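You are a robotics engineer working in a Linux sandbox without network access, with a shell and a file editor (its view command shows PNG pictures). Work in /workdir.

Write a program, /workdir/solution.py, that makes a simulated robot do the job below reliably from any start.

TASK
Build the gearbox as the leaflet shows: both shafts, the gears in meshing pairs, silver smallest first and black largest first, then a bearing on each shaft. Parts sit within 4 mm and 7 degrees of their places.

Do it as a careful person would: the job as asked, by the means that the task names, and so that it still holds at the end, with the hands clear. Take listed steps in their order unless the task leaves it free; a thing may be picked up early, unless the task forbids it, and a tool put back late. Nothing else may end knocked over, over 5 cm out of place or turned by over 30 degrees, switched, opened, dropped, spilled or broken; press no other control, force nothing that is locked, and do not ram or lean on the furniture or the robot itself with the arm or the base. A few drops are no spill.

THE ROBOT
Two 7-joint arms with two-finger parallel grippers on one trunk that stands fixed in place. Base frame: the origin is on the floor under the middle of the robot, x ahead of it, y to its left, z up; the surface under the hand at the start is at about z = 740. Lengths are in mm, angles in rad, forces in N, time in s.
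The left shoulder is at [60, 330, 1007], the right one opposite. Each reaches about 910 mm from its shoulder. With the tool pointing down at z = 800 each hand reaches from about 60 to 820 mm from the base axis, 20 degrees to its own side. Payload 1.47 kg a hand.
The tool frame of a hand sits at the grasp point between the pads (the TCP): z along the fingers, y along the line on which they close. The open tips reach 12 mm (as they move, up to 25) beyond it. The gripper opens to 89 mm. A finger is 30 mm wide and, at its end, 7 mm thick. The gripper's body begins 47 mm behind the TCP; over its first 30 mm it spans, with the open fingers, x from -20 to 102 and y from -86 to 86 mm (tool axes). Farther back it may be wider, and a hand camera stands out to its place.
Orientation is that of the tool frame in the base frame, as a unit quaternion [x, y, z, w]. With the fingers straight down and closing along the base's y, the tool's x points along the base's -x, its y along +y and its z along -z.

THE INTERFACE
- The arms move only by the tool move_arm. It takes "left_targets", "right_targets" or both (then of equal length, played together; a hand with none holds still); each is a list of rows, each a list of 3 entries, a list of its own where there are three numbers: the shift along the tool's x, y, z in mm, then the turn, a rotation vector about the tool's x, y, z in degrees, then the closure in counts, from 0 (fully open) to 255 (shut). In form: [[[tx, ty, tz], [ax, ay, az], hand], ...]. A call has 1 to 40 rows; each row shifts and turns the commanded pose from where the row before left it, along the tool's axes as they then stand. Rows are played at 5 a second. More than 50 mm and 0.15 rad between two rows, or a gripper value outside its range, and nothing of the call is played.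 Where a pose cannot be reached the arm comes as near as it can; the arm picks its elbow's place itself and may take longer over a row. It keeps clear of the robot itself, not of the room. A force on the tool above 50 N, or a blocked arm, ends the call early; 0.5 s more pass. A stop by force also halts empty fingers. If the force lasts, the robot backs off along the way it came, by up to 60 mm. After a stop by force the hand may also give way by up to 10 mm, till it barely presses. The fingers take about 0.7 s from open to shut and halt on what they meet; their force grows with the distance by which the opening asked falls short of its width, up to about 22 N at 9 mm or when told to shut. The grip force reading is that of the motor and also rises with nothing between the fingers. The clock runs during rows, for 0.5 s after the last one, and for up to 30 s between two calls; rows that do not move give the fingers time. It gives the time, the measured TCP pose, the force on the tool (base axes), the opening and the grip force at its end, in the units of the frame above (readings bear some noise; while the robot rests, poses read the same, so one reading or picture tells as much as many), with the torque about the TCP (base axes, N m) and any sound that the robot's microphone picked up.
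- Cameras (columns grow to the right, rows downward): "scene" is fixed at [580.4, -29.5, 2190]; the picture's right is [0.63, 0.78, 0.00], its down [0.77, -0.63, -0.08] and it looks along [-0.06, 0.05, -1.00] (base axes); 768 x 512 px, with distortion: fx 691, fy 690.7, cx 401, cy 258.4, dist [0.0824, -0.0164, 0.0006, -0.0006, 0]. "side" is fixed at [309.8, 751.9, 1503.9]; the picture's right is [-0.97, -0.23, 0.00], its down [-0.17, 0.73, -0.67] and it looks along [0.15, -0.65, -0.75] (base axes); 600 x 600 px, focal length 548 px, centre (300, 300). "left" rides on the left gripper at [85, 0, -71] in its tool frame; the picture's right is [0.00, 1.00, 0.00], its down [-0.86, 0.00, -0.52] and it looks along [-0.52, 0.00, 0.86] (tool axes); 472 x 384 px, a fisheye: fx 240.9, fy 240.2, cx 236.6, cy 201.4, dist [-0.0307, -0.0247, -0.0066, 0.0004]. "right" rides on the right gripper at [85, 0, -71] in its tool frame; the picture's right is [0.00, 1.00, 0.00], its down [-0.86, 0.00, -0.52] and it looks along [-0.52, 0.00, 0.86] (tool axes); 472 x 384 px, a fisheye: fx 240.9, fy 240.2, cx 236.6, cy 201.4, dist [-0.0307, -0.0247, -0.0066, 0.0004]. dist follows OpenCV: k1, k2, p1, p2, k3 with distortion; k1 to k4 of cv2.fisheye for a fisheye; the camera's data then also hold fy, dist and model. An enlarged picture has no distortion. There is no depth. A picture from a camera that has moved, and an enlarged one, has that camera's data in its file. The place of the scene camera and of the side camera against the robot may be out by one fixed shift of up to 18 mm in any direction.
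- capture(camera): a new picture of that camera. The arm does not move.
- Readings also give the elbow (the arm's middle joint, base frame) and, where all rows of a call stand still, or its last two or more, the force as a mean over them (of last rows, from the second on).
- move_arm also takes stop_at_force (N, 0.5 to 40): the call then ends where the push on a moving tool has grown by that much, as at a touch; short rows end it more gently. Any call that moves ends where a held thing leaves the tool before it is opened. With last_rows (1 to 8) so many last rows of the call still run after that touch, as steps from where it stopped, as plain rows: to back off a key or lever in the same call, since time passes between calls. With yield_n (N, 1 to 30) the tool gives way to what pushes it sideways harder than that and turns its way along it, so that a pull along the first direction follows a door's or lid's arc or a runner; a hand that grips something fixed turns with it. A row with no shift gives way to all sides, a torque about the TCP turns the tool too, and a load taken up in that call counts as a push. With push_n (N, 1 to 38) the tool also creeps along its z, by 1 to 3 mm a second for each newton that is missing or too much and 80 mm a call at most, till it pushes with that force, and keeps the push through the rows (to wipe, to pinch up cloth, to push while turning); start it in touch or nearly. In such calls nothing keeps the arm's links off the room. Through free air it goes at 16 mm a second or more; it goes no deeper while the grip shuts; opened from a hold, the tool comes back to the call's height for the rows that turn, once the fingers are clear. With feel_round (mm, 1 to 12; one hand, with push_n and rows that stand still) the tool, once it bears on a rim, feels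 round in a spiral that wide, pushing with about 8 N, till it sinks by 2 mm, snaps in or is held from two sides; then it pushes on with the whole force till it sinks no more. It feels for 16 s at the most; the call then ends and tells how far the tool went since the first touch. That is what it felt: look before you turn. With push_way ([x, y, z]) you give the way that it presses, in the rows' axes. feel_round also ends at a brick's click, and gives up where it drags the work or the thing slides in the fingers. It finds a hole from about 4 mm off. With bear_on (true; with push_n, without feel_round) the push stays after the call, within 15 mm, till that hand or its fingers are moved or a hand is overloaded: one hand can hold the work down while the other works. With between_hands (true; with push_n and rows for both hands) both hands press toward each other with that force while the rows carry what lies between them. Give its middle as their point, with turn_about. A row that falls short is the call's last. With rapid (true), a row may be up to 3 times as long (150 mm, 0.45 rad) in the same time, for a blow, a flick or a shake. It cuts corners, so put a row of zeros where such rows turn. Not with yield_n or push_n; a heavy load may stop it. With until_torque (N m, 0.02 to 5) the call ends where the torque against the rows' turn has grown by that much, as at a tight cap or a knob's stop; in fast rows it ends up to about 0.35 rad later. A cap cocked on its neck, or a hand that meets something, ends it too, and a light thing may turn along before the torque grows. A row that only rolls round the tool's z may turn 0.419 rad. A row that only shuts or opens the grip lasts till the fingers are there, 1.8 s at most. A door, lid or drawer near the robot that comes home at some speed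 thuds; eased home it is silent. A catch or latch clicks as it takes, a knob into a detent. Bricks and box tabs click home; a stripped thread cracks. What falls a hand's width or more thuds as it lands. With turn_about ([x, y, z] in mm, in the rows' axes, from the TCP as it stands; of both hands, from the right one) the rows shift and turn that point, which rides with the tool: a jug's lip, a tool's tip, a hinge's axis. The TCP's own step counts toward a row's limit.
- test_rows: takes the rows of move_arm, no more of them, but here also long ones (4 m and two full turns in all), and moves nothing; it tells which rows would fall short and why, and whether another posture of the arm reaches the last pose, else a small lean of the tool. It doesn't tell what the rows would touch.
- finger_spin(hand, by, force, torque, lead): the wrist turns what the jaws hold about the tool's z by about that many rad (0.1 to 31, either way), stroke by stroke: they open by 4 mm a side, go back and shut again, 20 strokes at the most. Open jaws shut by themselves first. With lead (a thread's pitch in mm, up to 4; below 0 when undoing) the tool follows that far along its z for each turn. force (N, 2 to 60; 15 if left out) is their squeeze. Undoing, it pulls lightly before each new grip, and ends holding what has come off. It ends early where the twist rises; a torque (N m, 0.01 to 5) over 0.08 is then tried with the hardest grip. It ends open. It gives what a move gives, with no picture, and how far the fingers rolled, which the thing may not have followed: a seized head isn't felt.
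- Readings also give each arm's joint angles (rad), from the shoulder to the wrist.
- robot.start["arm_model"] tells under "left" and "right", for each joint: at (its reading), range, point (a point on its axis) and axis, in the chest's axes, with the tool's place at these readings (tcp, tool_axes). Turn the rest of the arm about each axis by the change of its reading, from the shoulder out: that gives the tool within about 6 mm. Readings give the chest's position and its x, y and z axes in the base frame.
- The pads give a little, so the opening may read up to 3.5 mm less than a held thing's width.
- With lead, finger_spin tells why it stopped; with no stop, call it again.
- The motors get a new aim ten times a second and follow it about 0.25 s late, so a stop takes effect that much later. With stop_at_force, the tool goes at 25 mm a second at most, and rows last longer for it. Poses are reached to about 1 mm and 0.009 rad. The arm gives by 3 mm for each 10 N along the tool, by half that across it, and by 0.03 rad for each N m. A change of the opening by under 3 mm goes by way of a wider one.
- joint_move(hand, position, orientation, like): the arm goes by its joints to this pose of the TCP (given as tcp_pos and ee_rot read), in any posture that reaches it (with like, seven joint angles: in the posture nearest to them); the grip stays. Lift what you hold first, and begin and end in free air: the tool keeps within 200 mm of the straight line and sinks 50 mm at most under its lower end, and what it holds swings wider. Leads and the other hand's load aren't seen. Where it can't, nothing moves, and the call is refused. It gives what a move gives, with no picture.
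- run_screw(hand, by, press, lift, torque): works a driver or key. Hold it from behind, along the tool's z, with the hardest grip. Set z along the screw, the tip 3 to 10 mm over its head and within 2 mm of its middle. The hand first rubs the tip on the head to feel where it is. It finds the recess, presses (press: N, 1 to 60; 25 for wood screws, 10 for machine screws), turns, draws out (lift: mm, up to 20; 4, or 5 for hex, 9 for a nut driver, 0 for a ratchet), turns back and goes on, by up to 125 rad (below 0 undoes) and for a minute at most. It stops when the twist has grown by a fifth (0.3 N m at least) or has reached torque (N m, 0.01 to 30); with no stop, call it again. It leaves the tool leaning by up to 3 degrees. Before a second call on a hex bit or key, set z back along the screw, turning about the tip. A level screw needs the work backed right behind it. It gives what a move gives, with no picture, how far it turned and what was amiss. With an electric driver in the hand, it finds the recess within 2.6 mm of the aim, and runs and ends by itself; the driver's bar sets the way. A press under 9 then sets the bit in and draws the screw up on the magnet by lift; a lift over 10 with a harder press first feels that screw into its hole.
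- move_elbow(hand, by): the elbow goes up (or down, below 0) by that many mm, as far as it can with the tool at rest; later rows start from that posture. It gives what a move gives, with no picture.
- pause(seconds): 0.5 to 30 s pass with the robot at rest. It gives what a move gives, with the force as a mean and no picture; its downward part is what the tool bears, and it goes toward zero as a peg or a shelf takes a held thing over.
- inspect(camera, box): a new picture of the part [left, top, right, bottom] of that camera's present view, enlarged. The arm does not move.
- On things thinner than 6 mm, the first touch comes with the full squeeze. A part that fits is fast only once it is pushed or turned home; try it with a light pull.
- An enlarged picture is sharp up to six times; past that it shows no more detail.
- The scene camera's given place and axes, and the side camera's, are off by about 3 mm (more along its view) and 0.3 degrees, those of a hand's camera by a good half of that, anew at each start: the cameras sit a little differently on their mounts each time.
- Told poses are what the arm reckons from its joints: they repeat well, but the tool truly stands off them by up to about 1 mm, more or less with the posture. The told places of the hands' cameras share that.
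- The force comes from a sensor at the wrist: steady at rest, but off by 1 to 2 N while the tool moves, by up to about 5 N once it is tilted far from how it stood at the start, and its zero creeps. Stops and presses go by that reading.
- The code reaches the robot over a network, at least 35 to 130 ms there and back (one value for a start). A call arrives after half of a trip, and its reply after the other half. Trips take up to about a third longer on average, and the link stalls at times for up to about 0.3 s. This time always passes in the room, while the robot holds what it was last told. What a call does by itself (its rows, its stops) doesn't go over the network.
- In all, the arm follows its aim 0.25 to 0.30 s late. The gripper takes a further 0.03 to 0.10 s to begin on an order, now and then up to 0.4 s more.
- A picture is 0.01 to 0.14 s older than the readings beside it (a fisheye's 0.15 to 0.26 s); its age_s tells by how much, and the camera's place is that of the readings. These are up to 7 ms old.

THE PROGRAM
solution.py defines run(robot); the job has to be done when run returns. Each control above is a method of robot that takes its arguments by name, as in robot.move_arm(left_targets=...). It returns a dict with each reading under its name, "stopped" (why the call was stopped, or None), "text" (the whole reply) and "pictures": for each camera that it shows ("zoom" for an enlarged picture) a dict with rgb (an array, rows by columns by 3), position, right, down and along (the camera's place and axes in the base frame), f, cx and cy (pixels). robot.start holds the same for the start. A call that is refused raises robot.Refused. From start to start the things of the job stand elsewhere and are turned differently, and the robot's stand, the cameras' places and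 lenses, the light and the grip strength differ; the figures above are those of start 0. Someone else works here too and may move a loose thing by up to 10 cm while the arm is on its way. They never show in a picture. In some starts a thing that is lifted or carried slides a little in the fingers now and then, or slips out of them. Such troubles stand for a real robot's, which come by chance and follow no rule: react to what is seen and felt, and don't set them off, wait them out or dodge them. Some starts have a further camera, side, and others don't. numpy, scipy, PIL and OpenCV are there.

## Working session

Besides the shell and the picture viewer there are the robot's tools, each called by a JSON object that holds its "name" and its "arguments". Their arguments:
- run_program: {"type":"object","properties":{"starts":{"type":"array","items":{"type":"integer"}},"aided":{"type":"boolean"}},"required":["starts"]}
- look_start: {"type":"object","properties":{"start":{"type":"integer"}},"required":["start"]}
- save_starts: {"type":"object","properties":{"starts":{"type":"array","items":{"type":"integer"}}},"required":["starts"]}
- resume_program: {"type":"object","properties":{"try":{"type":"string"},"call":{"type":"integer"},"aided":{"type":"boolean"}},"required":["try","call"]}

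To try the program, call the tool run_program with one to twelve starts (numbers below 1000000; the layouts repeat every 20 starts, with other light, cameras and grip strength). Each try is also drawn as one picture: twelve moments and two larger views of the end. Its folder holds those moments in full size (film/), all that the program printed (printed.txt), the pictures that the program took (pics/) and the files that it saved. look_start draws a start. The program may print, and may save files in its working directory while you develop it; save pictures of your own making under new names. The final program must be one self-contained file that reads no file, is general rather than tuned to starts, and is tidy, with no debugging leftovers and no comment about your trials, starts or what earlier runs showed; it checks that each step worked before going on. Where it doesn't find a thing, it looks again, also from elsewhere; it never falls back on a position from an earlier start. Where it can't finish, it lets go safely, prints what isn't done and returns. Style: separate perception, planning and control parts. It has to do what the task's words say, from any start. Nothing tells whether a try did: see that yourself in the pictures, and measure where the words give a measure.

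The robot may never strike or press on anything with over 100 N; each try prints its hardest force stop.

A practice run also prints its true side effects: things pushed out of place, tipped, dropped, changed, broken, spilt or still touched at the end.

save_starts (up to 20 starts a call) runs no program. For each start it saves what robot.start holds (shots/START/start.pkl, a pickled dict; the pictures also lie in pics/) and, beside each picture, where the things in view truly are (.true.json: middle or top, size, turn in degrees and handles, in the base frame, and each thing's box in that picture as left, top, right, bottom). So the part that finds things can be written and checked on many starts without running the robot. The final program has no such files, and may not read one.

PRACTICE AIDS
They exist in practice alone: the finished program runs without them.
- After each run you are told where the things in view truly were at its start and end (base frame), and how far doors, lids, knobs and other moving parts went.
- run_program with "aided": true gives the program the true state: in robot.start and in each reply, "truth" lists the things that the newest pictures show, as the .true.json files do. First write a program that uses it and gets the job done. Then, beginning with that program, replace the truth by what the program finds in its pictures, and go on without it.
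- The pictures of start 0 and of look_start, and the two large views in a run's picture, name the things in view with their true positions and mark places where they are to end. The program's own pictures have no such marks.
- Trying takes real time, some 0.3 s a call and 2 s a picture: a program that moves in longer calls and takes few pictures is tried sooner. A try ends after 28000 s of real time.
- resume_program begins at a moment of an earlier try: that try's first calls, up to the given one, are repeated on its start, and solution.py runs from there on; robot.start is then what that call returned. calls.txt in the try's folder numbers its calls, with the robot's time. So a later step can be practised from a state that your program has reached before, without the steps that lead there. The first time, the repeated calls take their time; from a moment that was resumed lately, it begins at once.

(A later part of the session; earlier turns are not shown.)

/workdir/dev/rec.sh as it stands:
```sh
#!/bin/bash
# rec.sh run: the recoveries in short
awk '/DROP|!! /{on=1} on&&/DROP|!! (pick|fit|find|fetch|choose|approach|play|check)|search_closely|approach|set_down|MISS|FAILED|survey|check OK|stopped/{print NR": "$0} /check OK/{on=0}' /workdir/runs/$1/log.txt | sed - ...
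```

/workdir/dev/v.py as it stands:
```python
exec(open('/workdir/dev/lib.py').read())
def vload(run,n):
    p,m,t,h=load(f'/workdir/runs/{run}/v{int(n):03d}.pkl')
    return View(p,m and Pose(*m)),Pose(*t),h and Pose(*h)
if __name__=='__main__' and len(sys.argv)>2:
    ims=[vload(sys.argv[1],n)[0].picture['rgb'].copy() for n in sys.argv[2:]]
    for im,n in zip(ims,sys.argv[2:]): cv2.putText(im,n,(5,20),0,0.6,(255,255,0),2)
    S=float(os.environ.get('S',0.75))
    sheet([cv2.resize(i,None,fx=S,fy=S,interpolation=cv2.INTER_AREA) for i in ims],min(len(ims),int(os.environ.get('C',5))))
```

{"name": "run_program", "arguments": {"starts": [16,17,18,19,2,5], "aided": true}}

```text
start 16: the program ran to its end; ended at 855 s after 498 calls; force stops 0; side effects: none; picture: runs/022_start16/film.png
truly, at the start (base frame, mm): crankcase half middle [468.0, 102.0, 768.0], turned -87.0 degrees; main shaft middle [528.0, 387.0, 805.0], turned -90.0 degrees; smallest silver gear middle [502.0, 287.0, 756.0], turned -176.0 degrees; small silver gear middle [350.0, 117.0, 747.0], turned 108.0 degrees; large silver gear middle [311.0, 260.0, 754.0], turned -143.0 degrees; largest silver gear middle [380.0, 487.0, 747.0], turned 140.0 degrees; ball bearing middle [587.0, 24.0, 745.0], turned 155.0 degrees; lay shaft middle [528.0, -207.0, 800.0], turned -90.0 degrees; largest black gear middle [498.0, -305.0, 747.0], turned -74.0 degrees; large black gear middle [324.0, 21.0, 747.0], turned -21.0 degrees; small black gear middle [309.0, -325.0, 747.0], turned -47.0 degrees; smallest black gear middle [478.0, -117.0, 756.0], turned -8.0 degrees; ball bearing middle [556.0, -160.0, 754.0], turned -84.0 degrees; lay shaft board middle [440.0, -165.0, 755.0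], turned -90.0 degrees; main shaft board middle [440.0, 345.0, 755.0], turned -90.0 degrees; gearbox leaflet middle [740.0, 251.0, 873.0], turned -90.0 degrees
truly, at the end (base frame, mm): crankcase half middle [468.0, 102.0, 768.0], turned -87.0 degrees; main shaft middle [469.0, 80.0, 810.0], turned -19.0 degrees; smallest silver gear middle [469.0, 80.0, 786.0], turned -138.0 degrees; small silver gear middle [469.0, 80.0, 800.0], turned 5.0 degrees; large silver gear middle [469.0, 80.0, 814.0], turned 64.0 degrees; largest silver gear middle [469.0, 80.0, 828.0], turned 136.0 degrees; ball bearing middle [469.0, 80.0, 840.0], turned -91.0 degrees; lay shaft middle [471.0, 40.0, 805.0], turned 15.0 degrees; largest black gear middle [471.0, 40.0, 786.0], turned -50.0 degrees; large black gear middle [471.0, 40.0, 800.0], turned -156.0 degrees; small black gear middle [471.0, 40.0, 814.0], turned -70.0 degrees; smallest black gear middle [471.0, 40.0, 828.0], turned -30.0 degrees; ball bearing middle [471.0, 40.0, 840.0], turned 170.0 degrees; fallen leaf middle [305.0, 592.0, 742.0], turned -125.0 degrees; fallen leaf middle [370.0, 680.0, 742.0], turned 153.0 degrees
truly, parts that move: choke knob slides from 0 (shut) to 13 (open) mm: 0 at the start, 0 to 0 on the way, 0 at the end
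lay shaft on the lay seat: the lay shaft slipped out of the fingers
smallest silver gear on the main seat: the smallest silver gear slipped out of the fingers
largest black gear on the lay seat: the largest black gear slipped out of the fingers
largest silver gear on the main seat: the largest silver gear slipped out of the fingers
The gearbox is built.

start 17: the program ran to its end; ended at 899 s after 467 calls; force stops 0; side effects: none; picture: runs/022_start17/film.png
truly, at the start (base frame, mm): crankcase half middle [464.0, 33.0, 768.0], turned -90.0 degrees; main shaft middle [528.0, 337.0, 805.0], turned -90.0 degrees; smallest silver gear middle [424.0, 433.0, 747.0], turned 152.0 degrees; small silver gear middle [431.0, 304.0, 756.0], turned -109.0 degrees; large silver gear middle [475.0, 211.0, 756.0], turned 94.0 degrees; largest silver gear middle [316.0, 335.0, 756.0], turned -105.0 degrees; ball bearing middle [573.0, 49.0, 745.0], turned 2.0 degrees; lay shaft middle [528.0, -257.0, 800.0], turned -90.0 degrees; largest black gear middle [328.0, 99.0, 747.0], turned -48.0 degrees; large black gear middle [443.0, -234.0, 756.0], turned -107.0 degrees; small black gear middle [400.0, -352.0, 747.0], turned 149.0 degrees; smallest black gear middle [519.0, -338.0, 747.0], turned -156.0 degrees; ball bearing middle [598.0, -168.0, 745.0], turned -105.0 degrees; main shaft board middle [440.0, 295.0, 755.0], turned -90.0 degrees; lay shaft board middle [440.0, -215.0, 755.0], turned -90.0 degrees; oily cotton waste middle [717.0, -234.0, 756.0]
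truly, at the end (base frame, mm): crankcase half middle [464.0, 33.0, 768.0], turned -90.0 degrees; main shaft middle [464.0, 11.0, 810.0], turned -90.0 degrees; smallest silver gear middle [462.0, -60.0, 791.0], turned -177.0 degrees; small silver gear middle [431.0, 304.0, 756.0], turned -109.0 degrees; large silver gear middle [475.0, 211.0, 756.0], turned 94.0 degrees; largest silver gear middle [316.0, 335.0, 756.0], turned -105.0 degrees; ball bearing middle [573.0, 49.0, 745.0], turned 2.0 degrees; lay shaft middle [464.0, -29.0, 805.0], turned -18.0 degrees; largest black gear middle [328.0, 99.0, 747.0], turned -48.0 degrees; large black gear middle [443.0, -234.0, 756.0], turned -107.0 degrees; small black gear middle [400.0, -352.0, 747.0], turned 149.0 degrees; smallest black gear middle [519.0, -338.0, 747.0], turned -156.0 degrees; ball bearing middle [598.0, -168.0, 745.0], turned -105.0 degrees; fallen leaf middle [305.0, 542.0, 742.0], turned -125.0 degrees; fallen leaf middle [370.0, 630.0, 742.0], turned 153.0 degrees
truly, parts that move: choke knob slides from 0 (shut) to 13 (open) mm: 0 at the start, 0 to 0 on the way, 0 at the end
lay shaft on the lay seat: the lay shaft slipped out of the fingers
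smallest silver gear on the main seat: the smallest silver gear slipped out of the fingers
smallest silver gear on the main seat: the fingers have no room at the smallest silver gear
smallest silver gear on the main seat: the fingers have no room at the smallest silver gear
smallest silver gear on the main seat: the fingers have no room at the smallest silver gear
smallest silver gear on the main seat: the fingers have no room at the smallest silver gear
smallest silver gear on the main seat: the fingers have no room at the smallest silver gear
smallest silver gear on the main seat: the fingers have no room at the smallest silver gear
smallest silver gear on the main seat: the fingers have no room at the smallest silver gear
smallest silver gear on the main seat: the fingers have no room at the smallest silver gear
smallest silver gear on the main seat: the fingers have no room at the smallest silver gear
smallest silver gear on the main seat: the fingers have no room at the smallest silver gear
smallest silver gear on the main seat: the fingers have no room at the smallest silver gear
Stopped: the smallest silver gear could not be fitted
Not done: smallest silver gear on the main seat, largest black gear on the lay seat, small silver gear on the main seat, large black gear on the lay seat, large silver gear on the main seat, small black gear on the lay seat, largest silver gear on the main seat, smallest black gear on the lay seat, ball bearing on the main seat, ball bearing on the lay seat

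start 18: the program ran to its end; ended at 1629 s after 916 calls; force stops 0; side effects: none; picture: runs/022_start18/film.png
truly, at the start (base frame, mm): crankcase half middle [453.0, -95.0, 768.0], turned -92.0 degrees; main shaft middle [528.0, 187.0, 805.0], turned -90.0 degrees; smallest silver gear middle [468.0, 112.0, 756.0], turned 145.0 degrees; small silver gear middle [303.0, -13.0, 747.0], turned -5.0 degrees; large silver gear middle [332.0, -171.0, 747.0], turned -171.0 degrees; largest silver gear middle [419.0, 227.0, 756.0], turned 80.0 degrees; ball bearing middle [573.0, 58.0, 751.0], turned 11.0 degrees; lay shaft middle [528.0, -407.0, 800.0], turned -90.0 degrees; largest black gear middle [321.0, -246.0, 747.0], turned -108.0 degrees; large black gear middle [320.0, -91.0, 747.0], turned 46.0 degrees; small black gear middle [514.0, -332.0, 756.0], turned 156.0 degrees; smallest black gear middle [321.0, -407.0, 756.0], turned -25.0 degrees; ball bearing middle [583.0, -107.0, 745.0], turned 63.0 degrees; lay shaft board middle [440.0, -365.0, 755.0], turned -90.0 degrees; oily cotton waste middle [717.0, -384.0, 756.0]; main shaft board middle [440.0, 145.0, 755.0], turned -90.0 degrees
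truly, at the end (base frame, mm): crankcase half middle [453.0, -95.0, 768.0], turned -92.0 degrees; main shaft middle [452.0, -117.0, 810.0], turned 124.0 degrees; smallest silver gear middle [452.0, -117.0, 786.0], turned 113.0 degrees; small silver gear middle [452.0, -117.0, 800.0], turned -172.0 degrees; large silver gear middle [452.0, -118.0, 814.0], turned -53.0 degrees; largest silver gear middle [452.0, -117.0, 828.0], turned 78.0 degrees; ball bearing middle [451.0, -157.0, 840.0], turned 117.0 degrees; lay shaft middle [450.0, -157.0, 805.0], turned -8.0 degrees; largest black gear middle [451.0, -157.0, 786.0], turned 77.0 degrees; large black gear middle [451.0, -157.0, 800.0], turned -75.0 degrees; small black gear middle [450.0, -158.0, 814.0], turned 131.0 degrees; smallest black gear middle [450.0, -158.0, 828.0], turned 69.0 degrees; ball bearing middle [452.0, -117.0, 840.0], turned 15.0 degrees; fallen leaf middle [370.0, 480.0, 742.0], turned 153.0 degrees; fallen leaf middle [305.0, 392.0, 742.0], turned -125.0 degrees
truly, parts that move: choke knob slides from 0 (shut) to 13 (open) mm: 0 at the start, 0 to 0 on the way, 0 at the end
main shaft on the main seat: the main shaft slipped out of the fingers
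main shaft on the main seat: the main shaft has to be laid down and gripped anew
lay shaft on the lay seat: the lay shaft slipped out of the fingers
lay shaft on the lay seat: the lay shaft does not sit in its place
large black gear on the lay seat: the large black gear slipped out of the fingers
large silver gear on the main seat: the large silver gear does not lie as it was seen
small black gear on the lay seat: the small black gear slipped out of the fingers
small black gear on the lay seat: the small black gear has to be laid down and gripped anew
The gearbox is built.

start 19: the program ran to its end; ended at 1092 s after 575 calls; force stops 0; side effects: gb main0 on the floor; picture: runs/022_start19/film.png
truly, at the start (base frame, mm): crankcase half middle [460.0, -60.0, 768.0], turned -90.0 degrees; main shaft middle [528.0, 237.0, 805.0], turned -90.0 degrees; smallest silver gear middle [330.0, 130.0, 756.0], turned 165.0 degrees; small silver gear middle [360.0, 272.0, 756.0], turned -146.0 degrees; large silver gear middle [385.0, 102.0, 753.0], turned -8.0 degrees; largest silver gear middle [312.0, 54.0, 747.0], turned 116.0 degrees; ball bearing middle [609.0, 165.0, 745.0], turned 75.0 degrees; lay shaft middle [528.0, -357.0, 800.0], turned -90.0 degrees; largest black gear middle [449.0, -471.0, 747.0], turned 145.0 degrees; large black gear middle [322.0, -267.0, 756.0], turned -40.0 degrees; small black gear middle [307.0, -94.0, 747.0], turned -18.0 degrees; smallest black gear middle [347.0, -376.0, 756.0], turned 46.0 degrees; ball bearing middle [573.0, -281.0, 753.0], turned 33.0 degrees; lay shaft board middle [440.0, -315.0, 755.0], turned -90.0 degrees; main shaft board middle [440.0, 195.0, 755.0], turned -90.0 degrees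; gearbox leaflet middle [745.0, 92.0, 873.0], turned -90.0 degrees
truly, at the end (base frame, mm): crankcase half middle [460.0, -60.0, 768.0], turned -90.0 degrees; main shaft middle [460.0, -82.0, 810.0], turned 138.0 degrees; smallest silver gear middle [-940.0, -2793.0, 15.0], turned 70.0 degrees; small silver gear middle [360.0, 272.0, 756.0], turned -146.0 degrees; large silver gear middle [386.0, 101.0, 753.0], turned -8.0 degrees; largest silver gear middle [312.0, 54.0, 747.0], turned 116.0 degrees; ball bearing middle [609.0, 165.0, 745.0], turned 75.0 degrees; lay shaft middle [460.0, -122.0, 805.0], turned 67.0 degrees; largest black gear middle [449.0, -471.0, 747.0], turned 145.0 degrees; large black gear middle [322.0, -267.0, 756.0], turned -40.0 degrees; small black gear middle [307.0, -94.0, 747.0], turned -17.0 degrees; smallest black gear middle [347.0, -376.0, 756.0], turned 46.0 degrees; ball bearing middle [573.0, -281.0, 753.0], turned 32.0 degrees; fallen leaf middle [370.0, 530.0, 742.0], turned 153.0 degrees; fallen leaf middle [305.0, 442.0, 742.0], turned -125.0 degrees
truly, parts that move: choke knob slides from 0 (shut) to 13 (open) mm: 0 at the start, 0 to 0 on the way, 0 at the end
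main shaft on the main seat: the main shaft slipped out of the fingers
main shaft on the main seat: the main shaft did not go into its place
smallest silver gear on the main seat: the smallest silver gear slipped out of the fingers
smallest silver gear on the main seat: the fingers have no room at the smallest silver gear
smallest silver gear on the main seat: the fingers have no room at the smallest silver gear
smallest silver gear on the main seat: the fingers have no room at the smallest silver gear
smallest silver gear on the main seat: the fingers have no room at the smallest silver gear
smallest silver gear on the main seat: the fingers have no room at the smallest silver gear
smallest silver gear on the main seat: the fingers have no room at the smallest silver gear
smallest silver gear on the main seat: the fingers have no room at the smallest silver gear
smallest silver gear on the main seat: the fingers have no room at the smallest silver gear
smallest silver gear on the main seat: the fingers have no room at the smallest silver gear
smallest silver gear on the main seat: the fingers have no room at the smallest silver gear
smallest silver gear on the main seat: the fingers have no room at the smallest silver gear
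Stopped: the smallest silver gear could not be fitted
Not done: smallest silver gear on the main seat, largest black gear on the lay seat, small silver gear on the main seat, large black gear on the lay seat, large silver gear on the main seat, small black gear on the lay seat, largest silver gear on the main seat, smallest black gear on the lay seat, ball bearing on the main seat, ball bearing on the lay seat

start 2: the program ran to its end; ended at 690 s after 427 calls; force stops 0; side effects: none; picture: runs/022_start2/film.png
truly, at the start (base frame, mm): crankcase half middle [391.0, -1.0, 768.0], turned 99.0 degrees; main shaft middle [528.0, 287.0, 805.0], turned -90.0 degrees; smallest silver gear middle [310.0, 339.0, 751.0], turned 148.0 degrees; small silver gear middle [415.0, 176.0, 756.0], turned 86.0 degrees; large silver gear middle [311.0, 236.0, 756.0], turned -161.0 degrees; largest silver gear middle [486.0, 391.0, 747.0], turned 30.0 degrees; ball bearing middle [625.0, 370.0, 745.0], turned 130.0 degrees; lay shaft middle [540.0, -292.0, 800.0], turned -89.0 degrees; largest black gear middle [370.0, -427.0, 747.0], turned -155.0 degrees; large black gear middle [475.0, -286.0, 756.0], turned 117.0 degrees; small black gear middle [476.0, -395.0, 747.0], turned -103.0 degrees; smallest black gear middle [312.0, -238.0, 752.0], turned 22.0 degrees; ball bearing middle [529.0, 35.0, 745.0], turned 61.0 degrees; main shaft board middle [440.0, 245.0, 755.0], turned -90.0 degrees; pebble middle [562.0, 397.0, 742.0], turned -40.0 degrees; sweet wrapper middle [583.0, 409.0, 740.0], its own corners [[561.0, 406.0, 740.0], [599.0, 395.0, 740.0], [605.0, 412.0, 740.0], [567.0, 424.0, 740.0]], 100% lying open
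truly, at the end (base frame, mm): crankcase half middle [391.0, -1.0, 768.0], turned 99.0 degrees; main shaft middle [388.0, 21.0, 810.0], turned -162.0 degrees; smallest silver gear middle [388.0, 21.0, 786.0], turned 140.0 degrees; small silver gear middle [388.0, 21.0, 800.0], turned -83.0 degrees; large silver gear middle [388.0, 21.0, 814.0], turned -157.0 degrees; largest silver gear middle [388.0, 21.0, 828.0], turned 11.0 degrees; ball bearing middle [382.0, 61.0, 840.0], turned 111.0 degrees; lay shaft middle [382.0, 61.0, 805.0], turned -99.0 degrees; largest black gear middle [382.0, 61.0, 786.0], turned -82.0 degrees; large black gear middle [382.0, 61.0, 800.0], turned -162.0 degrees; small black gear middle [382.0, 61.0, 814.0], turned -98.0 degrees; smallest black gear middle [382.0, 61.0, 828.0], turned -83.0 degrees; ball bearing middle [388.0, 21.0, 840.0], turned 25.0 degrees; fallen leaf middle [305.0, 492.0, 742.0], turned -125.0 degrees; fallen leaf middle [370.0, 580.0, 742.0], turned 153.0 degrees
truly, parts that move: choke knob slides from 0 (shut) to 13 (open) mm: 0 at the start, 0 to 0 on the way, 0 at the end
lay shaft on the lay seat: the lay shaft slipped out of the fingers
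The gearbox is built.

start 5: the program ran to its end; ended at 699 s after 737 calls; force stops 0; side effects: none; picture: runs/022_start5/film.png
truly, at the start (base frame, mm): crankcase half middle [410.0, -10.0, 768.0], turned -90.0 degrees; main shaft middle [478.0, 287.0, 805.0], turned -90.0 degrees; smallest silver gear middle [391.0, 273.0, 756.0], turned -151.0 degrees; small silver gear middle [378.0, 379.0, 747.0], turned -67.0 degrees; large silver gear middle [250.0, 98.0, 747.0], turned 3.0 degrees; largest silver gear middle [282.0, 344.0, 751.0], turned 81.0 degrees; ball bearing middle [554.0, 109.0, 745.0], turned 15.0 degrees; lay shaft middle [472.0, -297.0, 800.0], turned -91.0 degrees; largest black gear middle [400.0, -301.0, 756.0], turned -101.0 degrees; large black gear middle [291.0, -43.0, 747.0], turned 33.0 degrees; small black gear middle [412.0, -410.0, 747.0], turned -61.0 degrees; smallest black gear middle [233.0, -303.0, 747.0], turned -65.0 degrees; ball bearing middle [581.0, -178.0, 745.0], turned 166.0 degrees; main shaft board middle [390.0, 245.0, 755.0], turned -90.0 degrees; lay shaft board middle [385.0, -254.0, 755.0], turned -91.0 degrees; gearbox leaflet middle [695.0, 124.0, 873.0], turned -91.0 degrees
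truly, at the end (base frame, mm): crankcase half middle [410.0, -10.0, 768.0], turned -90.0 degrees; main shaft middle [410.0, -32.0, 810.0], turned -22.0 degrees; smallest silver gear middle [410.0, -32.0, 786.0], turned -30.0 degrees; small silver gear middle [410.0, -32.0, 800.0], turned -66.0 degrees; large silver gear middle [410.0, -32.0, 814.0], turned -176.0 degrees; largest silver gear middle [410.0, -32.0, 828.0], turned 80.0 degrees; ball bearing middle [554.0, 109.0, 745.0], turned 15.0 degrees; lay shaft middle [410.0, -72.0, 805.0], turned -87.0 degrees; largest black gear middle [410.0, -72.0, 786.0], turned 136.0 degrees; large black gear middle [410.0, -72.0, 800.0], turned 112.0 degrees; small black gear middle [410.0, -72.0, 814.0], turned -63.0 degrees; smallest black gear middle [233.0, -303.0, 747.0], turned -65.0 degrees; ball bearing middle [581.0, -178.0, 745.0], turned 166.0 degrees; lay shaft board middle [385.0, -254.0, 755.0], turned -91.0 degrees; big screwdriver middle [606.0, -511.0, 753.0], turned 33.0 degrees
lay shaft on the lay seat: the lay shaft slipped out of the fingers
smallest black gear on the lay seat: no fitting pose is in the left arm's reach
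smallest black gear on the lay seat: no fitting pose is in the left arm's reach
smallest black gear on the lay seat: no fitting pose is in the left arm's reach
smallest black gear on the lay seat: no fitting pose is in the left arm's reach
smallest black gear on the lay seat: no fitting pose is in the left arm's reach
smallest black gear on the lay seat: no fitting pose is in the left arm's reach
smallest black gear on the lay seat: no fitting pose is in the left arm's reach
smallest black gear on the lay seat: no fitting pose is in the left arm's reach
smallest black gear on the lay seat: no fitting pose is in the left arm's reach
smallest black gear on the lay seat: no fitting pose is in the left arm's reach
smallest black gear on the lay seat: no fitting pose is in the left arm's reach
smallest black gear on the lay seat: no fitting pose is in the left arm's reach
Stopped: the smallest black gear could not be fitted
Stopped: no fitting pose is in the left arm's reach
Not done: smallest black gear on the lay seat, ball bearing on the main seat, ball bearing on the lay seat
```

```bash
cd /workdir; n=$(grep -an "check OK largest silver" runs/022_start5/log.txt | cut -d: -f1); sed -n "$((n-6)),$((n+20))p" runs/022_start5/log.txt | sed -e 's/  */ /g' | cut -c1-420
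```

```text
 play l t672 n5 <[409.54 -34.63 923. ] tilt 0.2 yaw 79.8> err [-0.34 -0.07 -0.1 ]/0.1 j -1.1 -0.7 1.7 1.9 0.7 1.2 1.7 el 1235 F [ 0. -1. -1.] op 55.6 
 play l t674 n4 <[410.17 -32.59 923. ] tilt 0.0 yaw 75.0> err [ 0.03 0.29 -0.2 ]/0.4 j -1.1 -0.6 1.7 1.9 0.7 1.2 1.6 el 1237 F [-0. -1. -1.] op 88.5 
 look_wide v084
 find_case_again <[410.26 -32.47 776. ] tilt 0.0 yaw -90.0>
 look_at v085
 see_fitted <largest silver gear [410.41 -32.16 828.81] tilt 0.2 yaw 80.1 sc 0.55>
 check OK largest silver gear on the main seat <[410.41 -32.16 828.81] tilt 0.2 yaw 96.0> off [0.15 0.31 0.81] cpu 287 mem 318
 can_follow NO <[ 234.62 -302.43 905. ] tilt 0.0 yaw 75.0> short: row 8 (row 8: the arm would meet the other arm; short by 35.0 mm and 0.0 rad; no clear posture reaches the last pose from here; it does with the tool turned by [-0.506, 0.14, 0.0] rad about the base axes)
 can_follow NO <[ 234.62 -302.43 905. ] tilt 0.0 yaw 60.0> short: row 8 (row 8: the arm would meet the other arm; short by 20.0 mm and 0.017 rad; no clear posture reaches the last pose from here; it does with the tool turned by [-0.227, 0.122, 0.0] rad about the base axes)
 can_follow NO <[ 234.62 -302.43 905. ] tilt 0.0 yaw 90.0> short: row 7, 8 (row 7: the arm would meet the other arm; short by 9.0 mm and 0.0 rad; no clear posture reaches the last pose from here)
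 play l t678 n11 <[ 234.62 -302.43 905. ] tilt 0.0 yaw 45.0> err [ 0.78 -0.27 -0.4 ]/0.0 j -1.5 -0.8 2.6 1.2 0.4 1.3 1.9 el 1185 F [ 0. -0. -1.] op 88.5 
 look_at v086
 parts_on [<smallest black gear [ 232.75 -304.27 747. ] tilt 0.0 yaw 54.9 sc 0.61>]
 examine TRUTH [([233.0, -303.0, 747.0], 0, -65.0)]
 find <smallest black gear [ 232.75 -304.27 747. ] tilt 0.0 yaw 34.9 sc 0.61>
 can_follow NO <[ 230.76 -304.1 766.24] tilt 0.0 yaw -5.1> short: row 4, 5, 6, 7, 8, 9, 10, 11, 12 (row 4: the arm would meet the other arm; short by 1.0 mm and 0.122 rad; no clear posture reaches the last pose from here; it does with the tool turned by [-0.262, 0.017, 0.0] rad about the base axes)
 can_follow NO <[ 230.76 -304.1 766.24] tilt 0.0 yaw 174.9> short: row 4, 5, 6, 7, 8, 9, 10, 11, 12, 13, 14, 15, 16, 17, 18, 19, 20, 21, 22, 23, 24, 25, 26, 27, 28, 29, 30, 32, 33, 34 (row 4: the arm would meet the other arm; short by 0.0 mm and 0.14 rad; no clear posture reaches the last pose from here; it does with the tool turned by [-0.262, 0.017, 0.0] rad about 
 can_follow NO <[ 232.75 -304.27 766.24] tilt 0.0 yaw 14.9> short: row 4, 5, 6, 7, 8, 9 (row 4: the arm would meet the other arm; short by 1.0 mm and 0.14 rad; no clear posture reaches the last pose from here; it does with the tool turned by [-0.244, -0.07, 0.0] rad about the base axes)
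 can_follow NO <[ 232.75 -304.27 766.24] tilt 0.0 yaw -165.1> short: row 4, 5, 6, 7, 8, 9, 10, 11, 12, 13, 14, 15, 16, 17, 18, 19, 20, 21, 22, 23, 24, 25, 26, 27, 28, 30, 31, 32 (row 4: the arm would meet the other arm; short by 0.0 mm and 0.14 rad; no clear posture reaches the last pose from here; it does with the tool turned by [-0.227, 0.14, 0.0] rad about the base 
 can_follow NO <[ 232.75 -304.27 766.24] tilt 0.0 yaw -25.1> short: row 4, 5, 6, 7, 8, 9, 10, 12, 13, 14 (row 4: the arm would meet the other arm; short by 0.0 mm and 0.14 rad; no clear posture reaches the last pose from here; it does with the tool turned by [-0.244, 0.105, 0.0] rad about the base axes)
 can_follow NO <[ 232.75 -304.27 766.24] tilt 0.0 yaw 34.9> short: row 4, 5, 6, 7 (row 4: the arm would meet the other arm; short by 9.0 mm and 0.0 rad; another posture of the arm reaches the last pose)
 can_follow NO <[ 232.75 -304.27 766.24] tilt 0.0 yaw 154.9> short: row 4, 5, 6, 7, 8, 9, 10, 11, 12, 13, 14, 15, 16, 17, 18, 19, 20, 21, 22, 23, 24, 25, 26, 27, 28, 29, 30, 31, 32, 33, 35, 36, 37 (row 4: the arm would meet the other arm; short by 0.0 mm and 0.14 rad; another posture of the arm reaches the last pose)
 can_follow NO <[ 232.75 -304.27 766.24] tilt 0.0 yaw -145.1> short: row 4, 5, 6, 7, 8, 9, 10, 11, 12, 13, 14, 15, 16, 17, 18, 19, 20, 21, 22, 23, 24, 25, 27, 28, 29 (row 4: the arm would meet the other arm; short by 0.0 mm and 0.14 rad; another posture of the arm reaches the last pose)
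 can_follow NO <[ 232.75 -304.27 766.24] tilt 0.0 yaw -45.1> short: row 4, 5, 6, 7, 8, 9, 10, 11, 12, 13, 15, 16, 17 (row 4: the arm would meet the other arm; short by 0.0 mm and 0.14 rad; another posture of the arm reaches the last pose)
 can_follow NO <[ 232.75 -304.27 766.24] tilt 0.0 yaw 54.9> short: row 3, 5, 6, 7 (row 3: the arm would meet the other arm; short by 2.0 mm and 0.087 rad; another posture of the arm reaches the last pose)
 can_follow NO <[ 232.75 -304.27 766.24] tilt 0.0 yaw -125.1> short: row 4, 5, 6, 7, 8, 9, 10, 11, 12, 13, 14, 15, 16, 17, 18, 19, 20, 21, 22, 23, 25, 26, 27 (row 4: the arm would meet the other arm; short by 0.0 mm and 0.14 rad; another posture of the arm reaches the last pose)
 can_follow NO <[ 232.75 -304.27 766.24] tilt 0.0 yaw 134.9> short: row 4, 5, 6, 7, 8, 9, 10, 11, 12, 13, 14, 15, 16, 17, 18, 19, 20, 21, 22, 23, 24, 25, 26, 27, 28, 29, 30, 31, 32, 33, 34, 35, 36, 37, 38, 39 (row 4: the arm would meet the other arm; short by 0.0 mm and 0.14 rad; another posture of the arm reaches the last pose)
```

```bash
cd /workdir; for s in 17 19; do echo == $s; W=230 dev/rec.sh 022_start$s | head -40; done
```

```text
== 17
77: DROP lay shaft aside row 0 of 1 <[467.03 -54.74 905.1 ] tilt 0.1 yaw -79.7>
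78: !! play Lost('the lay shaft slipped out of the fingers')
86: check FAILED
98: search_closely lay shaft at [462.23 -55.49 814.18] -> <lay shaft [466.16 -55.4 795.91] tilt 0.2 yaw -1.2 sc 0.63> 2nd [464.96 10.23 778.98] tilt 11.3 yaw 93.9 sc 0.31
99: search_closely TRUTH [([466.0, -55.0, 825.0], 0, -168.0)]
104: approach [<[466.22 -55.52 843.19] tilt 0.2 yaw 128.8>, <lay shaft [466.16 -55.4 795.91] tilt 0.2 yaw -1.2 sc 0.63>] w 12+16
126: check OK lay shaft on the lay seat <[464.51 -30.52 775.78] tilt 0.1 yaw -1.0> off [-0.13 -0.06 -0.22] cpu 95 mem 322
152: DROP smallest silver gear aside row 0 of 1 <[477.62 24.23 905.9 ] tilt 0.2 yaw 86.4>
153: !! play Lost('the smallest silver gear slipped out of the fingers')
161: check FAILED
186: search_closely smallest silver gear at [464.22 -10.16 791. ] -> None 2nd [448.4 1.12 855.52] tilt 12.9 yaw -104.8 sc 0.00
187: search_closely TRUTH [([462.0, -60.0, 791.0], 90, -177.0)]
196: search_closely smallest silver gear at [464.24 97.44 791. ] -> None 2nd [466.76 43.43 813.52] tilt 87.0 yaw -146.4 sc 0.00
197: search_closely TRUTH [([462.0, -60.0, 791.0], 90, -177.0)]
202: survey case <[464.22 9.84 776. ] tilt 0.0 yaw -90.0> leaflet <[667.26 166.76 740. ] tilt 0.0 yaw -3.5> shift [-2.71 -0.39 0.52]
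237: search_closely smallest silver gear at [467. -32. 759.] -> None 2nd [419.12 9.27 825.54] tilt 7.3 yaw 174.0 sc 0.00
238: search_closely TRUTH [([462.0, -60.0, 791.0], 90, -177.0)]
247: search_closely smallest silver gear at [467. 9. 759.] -> None 2nd [474.55 -1.45 805.04] tilt 13.1 yaw 80.7 sc 0.00
248: search_closely TRUTH [([462.0, -60.0, 791.0], 90, -177.0)]
257: search_closely smallest silver gear at [ 526. -257. 759.] -> <smallest silver gear [ 529.77 -258.52 764.34] tilt 10.8 yaw -93.5 sc 0.45> 2nd [ 524.57 -330.4 756.06] tilt 5.5 yaw 60.7 sc 0.00
258: search_closely TRUTH [([462.0, -60.0, 791.0], 90, -177.0)]
260: !! approach Setback('the fingers have no room at the smallest silver gear')
261: !! pick Setback('the fingers have no room at the smallest silver gear')
281: search_closely smallest silver gear at [ 529.77 -258.52 764.34] -> <smallest silver gear [ 529.78 -258.43 764.5 ] tilt 11.0 yaw 53.1 sc 0.46> 2nd [ 451.34 -240.22 763.88] tilt 4.8 yaw -30.1 sc 0.00
282: search_closely TRUTH [([462.0, -60.0, 791.0], 90, -177.0)]
284: !! approach Setback('the fingers have no room at the smallest silver gear')
285: !! pick Setback('the fingers have no room at the smallest silver gear')
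305: search_closely smallest silver gear at [ 529.78 -258.43 764.5 ] -> <smallest silver gear [ 529.34 -259.09 764.56] tilt 9.3 yaw -27.0 sc 0.46> 2nd [ 470.48 -238.03 749.15] tilt 54.6 yaw -48.0 sc 0.00
306: search_closely TRUTH [([462.0, -60.0, 791.0], 90, -177.0)]
308: !! approach Setback('the fingers have no room at the smallest silver gear')
309: !! pick Setback('the fingers have no room at the smallest silver gear')
329: search_closely smallest silver gear at [ 529.34 -259.09 764.56] -> <smallest silver gear [ 529.25 -259.84 764.3 ] tilt 12.6 yaw -106.3 sc 0.47> 2nd [ 470.31 -246.17 764.89] tilt 55.9 yaw -49.5 sc 0.00
330: search_closely TRUTH [([462.0, -60.0, 791.0], 90, -177.0)]
332: !! approach Setback('the fingers have no room at the smallest silver gear')
333: !! pick Setback('the fingers have no room at the smallest silver gear')
353: search_closely smallest silver gear at [ 529.25 -259.84 764.3 ] -> <smallest silver gear [ 529.05 -257.55 764.34] tilt 7.9 yaw 57.0 sc 0.43> 2nd [ 451.88 -240.73 762.87] tilt 8.6 yaw -29.5 sc 0.00
354: search_closely TRUTH [([462.0, -60.0, 791.0], 90, -177.0)]
356: !! approach Setback('the fingers have no room at the smallest silver gear')
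357: !! pick Setback('the fingers have no room at the smallest silver gear')
377: search_closely smallest silver gear at [ 529.05 -257.55 764.34] -> <smallest silver gear [ 529.52 -258.43 764.51] tilt 8.7 yaw 53.2 sc 0.46> 2nd [ 472.08 -229.93 749.32] tilt 69.5 yaw -48.3 sc 0.00
== 19
29: DROP main shaft travel row 8 of 16 <[469.35 -41.82 956.4 ] tilt 0.1 yaw 100.6>
30: !! play Lost('the main shaft slipped out of the fingers')
37: check FAILED
67: search_closely main shaft at [ 460.3 -101.8 791. ] -> None 2nd [463.46 -81.29 775.34] tilt 37.9 yaw -2.4 sc 0.28
68: search_closely TRUTH [([446.0, -24.0, 798.0], 72, 70.0)]
77: search_closely main shaft at [460.26 5.8 791. ] -> <main shaft [456.27 6.39 787.17] tilt 71.7 yaw 59.6 sc 0.51> 2nd [462.76 -85.1 773.54] tilt 44.3 yaw -6.3 sc 0.24
78: search_closely TRUTH [([446.0, -24.0, 798.0], 72, 70.0)]
82: approach [<[438.76 -47.05 827.57] tilt 45.9 yaw 71.9>, <main shaft [456.27 6.39 787.17] tilt 71.7 yaw 59.6 sc 0.51>] w 12+16
94: play r t217 n13 <[463.74 -62.4 841.03] tilt 24.9 yaw 80.4> err [ 0.46 0.8 20.57]/0.3 j 0.5 0.4 0.2 1.8 -0.4 1.3 -0.5 el 1249 F [-1. -0. 1.] op 11.8 STOP
95: push_home MISS
104: play r t226 n13 <[463.34 -63.44 841.61] tilt 23.7 yaw 80.7> err [ 0.66 0.84 20.49]/0.3 j 0.5 0.4 0.2 1.8 -0.4 1.3 -0.5 el 1254 F [-1. -0. 0.] op 11.8 STOP
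105: push_home MISS
114: play r t234 n13 <[462.98 -66.43 841.73] tilt 22.4 yaw 80.5> err [ 1.02 1.13 20.87]/0.4 j 0.5 0.4 0.2 1.8 -0.4 1.3 -0.5 el 1256 F [-1. -0. 1.] op 11.8 STOP
115: push_home MISS
124: play r t242 n13 <[463.79 -62.16 842.66] tilt 21.3 yaw 80.5> err [ 0.11 1.16 20.14]/0.7 j 0.5 0.4 0.2 1.8 -0.4 1.3 -0.5 el 1258 F [-1. -1. 0.] op 11.8 STOP
125: push_home MISS
134: play r t250 n13 <[465.05 -66.95 843.14] tilt 20.2 yaw 80.5> err [ 0.35 0.65 20.16]/0.4 j 0.5 0.4 0.2 1.9 -0.3 1.2 -0.5 el 1260 F [-1. -0. 1.] op 11.8 STOP
135: push_home MISS
144: play r t258 n13 <[461.35 -63.44 842.51] tilt 20.2 yaw 80.3> err [ 0.15 1.14 20.69]/0.6 j 0.5 0.4 0.3 1.8 -0.3 1.2 -0.5 el 1260 F [-1. -0. 1.] op 11.8 STOP
145: push_home MISS
154: play r t266 n13 <[465.25 -64.85 843.17] tilt 19.1 yaw 80.4> err [ 0.25 1.35 20.33]/0.4 j 0.5 0.4 0.3 1.9 -0.3 1.2 -0.5 el 1262 F [-1. -0. 1.] op 11.8 STOP
155: push_home MISS
164: play r t274 n13 <[460.99 -64.77 843.08] tilt 20.3 yaw 80.2> err [ 0.41 0.57 19.92]/0.4 j 0.5 0.4 0.3 1.9 -0.3 1.2 -0.5 el 1261 F [-1. -0. 1.] op 11.8 STOP
165: push_home MISS
174: play r t283 n13 <[462.23 -69.81 843.54] tilt 19.2 yaw 80.4> err [ 0.87 1.51 19.86]/0.7 j 0.4 0.4 0.3 1.9 -0.3 1.2 -0.5 el 1262 F [-1. -0. 1.] op 11.8 STOP
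175: push_home MISS
184: play r t291 n13 <[464.05 -59.49 843.19] tilt 19.2 yaw 80.6> err [-0.45 0.39 20.31]/0.5 j 0.5 0.4 0.3 1.9 -0.3 1.2 -0.5 el 1261 F [-1. -0. 1.] op 11.8 STOP
185: push_home MISS
191: set_down done
212: search_closely main shaft at [ 440.52 -292.27 785. ] -> <main shaft [ 457.05 -262.43 759.08] tilt 87.2 yaw -113.8 sc 0.60> 2nd [ 413.14 -334.68 747.13] tilt 53.4 yaw -121.0 sc 0.21
213: search_closely TRUTH [([439.0, -292.0, 757.0], 93, -45.0)]
217: approach [<[ 427.67 -310.72 779.86] tilt 45.8 yaw 58.7>, <main shaft [ 457.05 -262.43 759.08] tilt 87.2 yaw -113.8 sc 0.60>] w 12+16
237: check OK main shaft on the main seat <[460.64 -81.94 775.61] tilt 0.1 yaw 179.0> off [ 0.5 0.13 -0.39] cpu 248 mem 298
285: !! play Lost('the smallest silver gear slipped out of the fingers')
292: check FAILED
312: search_closely smallest silver gear at [392.8 34. 747. ] -> None 2nd [418.29 28.48 819.51] tilt 22.6 yaw -61.8 sc 0.00
313: search_closely TRUTH [([-940.0, -2793.0, 15.0], 90, 70.0)]
322: search_closely smallest silver gear at [460.45 5.94 791. ] -> None 2nd [490.56 -24.63 836.44] tilt 5.6 yaw 65.7 sc 0.00
323: search_closely TRUTH [([-940.0, -2793.0, 15.0], 90, 70.0)]
335: search_closely smallest silver gear at [ 460.56 -101.66 791. ] -> None 2nd [ 459.67 -144.33 824.84] tilt 55.3 yaw 88.4 sc 0.00
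```

```bash
cd /workdir; sed -n '162,186p;249,257p' runs/022_start17/log.txt | grep -a "look_at" | tr '\n' ' '; echo; sed -n '276,292p' runs/022_start19/log.txt | sed -e 's/  */ /g' | cut -c1-200;  W=170 dev/rec.sh 022_start19 | sed -n '41,62p' | grep -v TRUTH
```

```text
  look_at v034   look_at v035   look_at v036   look_at v037   look_at v038   look_at v039   look_at v040   look_at v041   look_at v042   look_at v043   look_at v061   look_at v062   look_at v063   look_at v064 
 choose 566 options, best 20.9, took 21.0
 play l t461 n17 <[332.73 129.66 841.03] tilt 0.0 yaw 6.1> err [0.17 0.64 0.27]/0.6 j 0.2 -0.2 0.4 2.7 0.1 0.7 0.6 el 1303 F [ 0. 0. -0.] op 46.2 
 look_at v063
 choose 570 options, best 15.8, took 15.8
 approach [<[332.77 130.1 776.03] tilt 0.0 yaw 5.2>, <smallest silver gear [330.77 129.92 756. ] tilt 0.0 yaw 25.9 sc 0.65>] w 30+16
 play l t470 n18 <[332.77 130.1 776.03] tilt 0.0 yaw 5.2> err [-0.17 -0.8 -0.93]/0.6 j 0.2 -0.0 0.4 2.7 0.0 0.4 0.7 el 1301 F [-0. 0. -0.] op 46.2 
 play l t471 n1 <[332.77 130.1 776.03] tilt 0.0 yaw 5.2> err [-0.37 -0.7 -1.03]/0.6 j 0.2 -0.0 0.4 2.7 0.0 0.4 0.7 el 1301 F [0. 0. 0.] op 29.2 
 play l t472 n4 <[332.77 130.1 806.03] tilt 0.0 yaw 5.2> err [-0.17 -0.6 -1.03]/0.6 j 0.2 -0.1 0.4 2.7 0.1 0.6 0.7 el 1304 F [ 0. -0. -0.] op 29.2 
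 pick <[-1.49 -0. 19.01] tilt 0.2 yaw -20.2>
 !! play Lost('the smallest silver gear slipped out of the fingers')
 play l t476 n1 <[392.8 34. 904.8] tilt 0.5 yaw 39.4> err [-0.7 1.2 0.4]/0.2 j 0.2 -0.0 0.6 2.2 0.0 0.9 1.4 el 1300 F [ 0. -0. 0.] op 8.1 
 play l t479 n7 <[460.28 -82.25 905. ] tilt 0.0 yaw 45.0> err [-0.78 1.25 0.8 ]/0.4 j 0.4 0.4 0.5 1.7 -0.3 1.1 1.8 el 1251 F [0. 0. 0.] op 88.4 
 look_wide v064
 find_case_again <[460.54 -81.66 776. ] tilt 0.0 yaw -89.9>
 look_at v065
 see_fitted <smallest silver gear [459.91 -82.41 827.8 ] tilt 0.1 yaw 32.2 sc 0.13>
 check FAILED
342: survey case <[460.54 -81.66 776. ] tilt 0.0 yaw -89.9> leaflet <[651.39 95.01 740. ] tilt 0.0 yaw -0.5> shift [18.37 0.42 0.3 ]
387: search_closely smallest silver gear at [ 463. -116. 759.] -> None 2nd [ 509.73 -107.35 847.95] tilt 12.9 yaw -21.4 sc 0.00
397: search_closely smallest silver gear at [ 528. -350. 759.] -> <smallest silver gear [ 528.56 -358.52 764.23] tilt 10.6 yaw 61.3 sc 0.41> 2nd [ 552.66 -364.24 732.7 ] 
400: !! approach Setback('the fingers have no room at the smallest silver gear')
401: !! pick Setback('the fingers have no room at the smallest silver gear')
421: search_closely smallest silver gear at [ 528.56 -358.52 764.23] -> <smallest silver gear [ 527.54 -355.81 764.74] tilt 7.7 yaw 145.2 sc 0.46> 2nd [ 503.69 -350.27 73
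424: !! approach Setback('the fingers have no room at the smallest silver gear')
425: !! pick Setback('the fingers have no room at the smallest silver gear')
445: search_closely smallest silver gear at [ 527.54 -355.81 764.74] -> <smallest silver gear [ 527.11 -357.98 764.47] tilt 7.5 yaw -58.5 sc 0.45> 2nd [ 547.5 -378.18 730
448: !! approach Setback('the fingers have no room at the smallest silver gear')
449: !! pick Setback('the fingers have no room at the smallest silver gear')
469: search_closely smallest silver gear at [ 527.11 -357.98 764.47] -> <smallest silver gear [ 527.04 -358.18 764.3 ] tilt 10.0 yaw -147.6 sc 0.43> 2nd [ 554.66 -296.71 
472: !! approach Setback('the fingers have no room at the smallest silver gear')
473: !! pick Setback('the fingers have no room at the smallest silver gear')
493: search_closely smallest silver gear at [ 527.04 -358.18 764.3 ] -> <smallest silver gear [ 527.67 -358.31 764.55] tilt 8.8 yaw -108.2 sc 0.42> 2nd [ 504.8 -349.71 73
```

View /workdir/runs/022_start5/film.png

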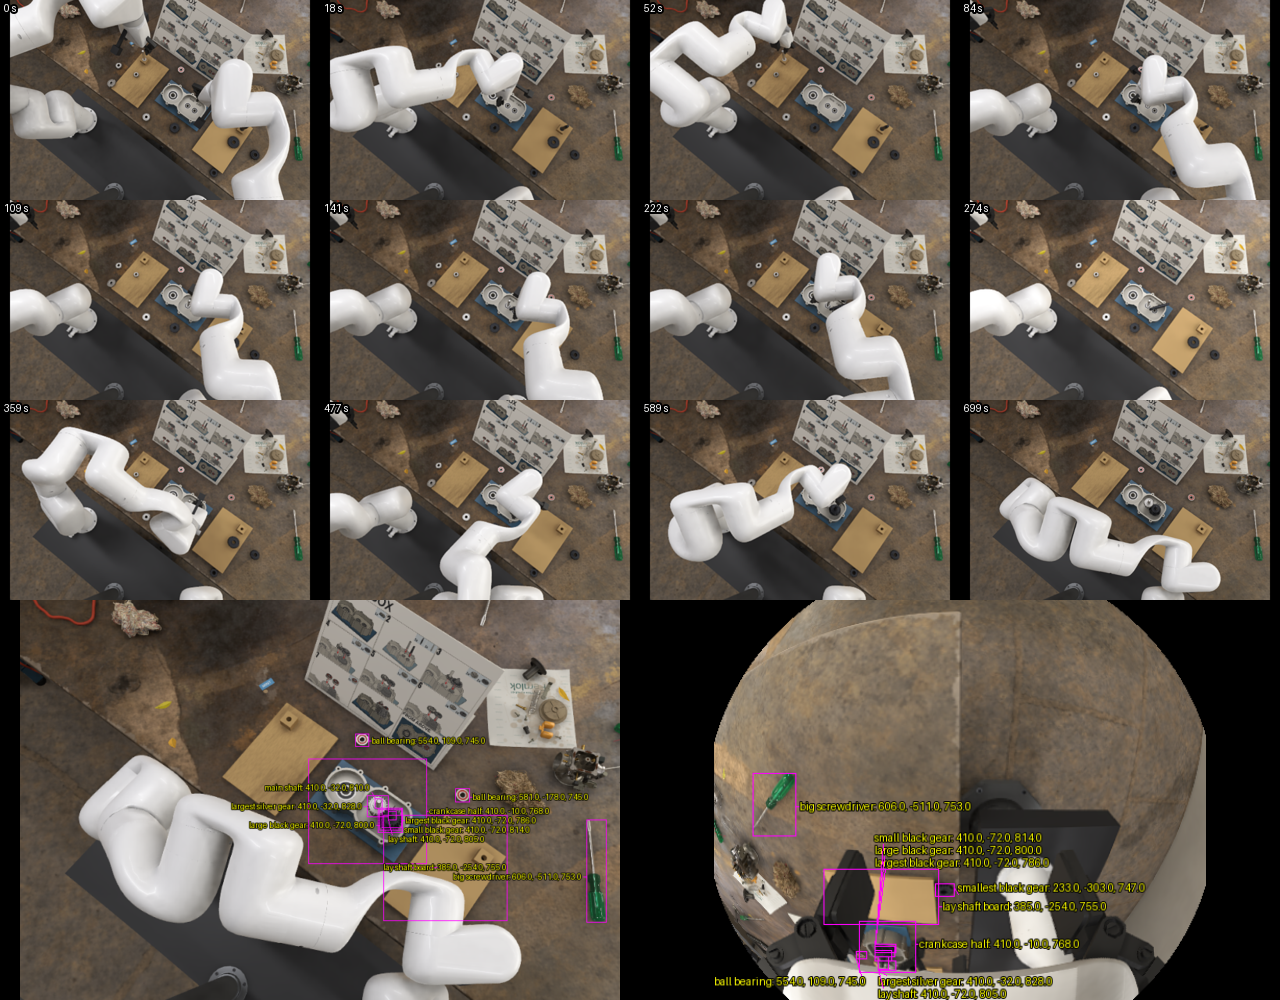

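```bash
cd /workdir; C=4 S=0.7 python3 dev/v.py 022_start17 40 41 42 43 61 62 63 64
```

```text
(no output)
```

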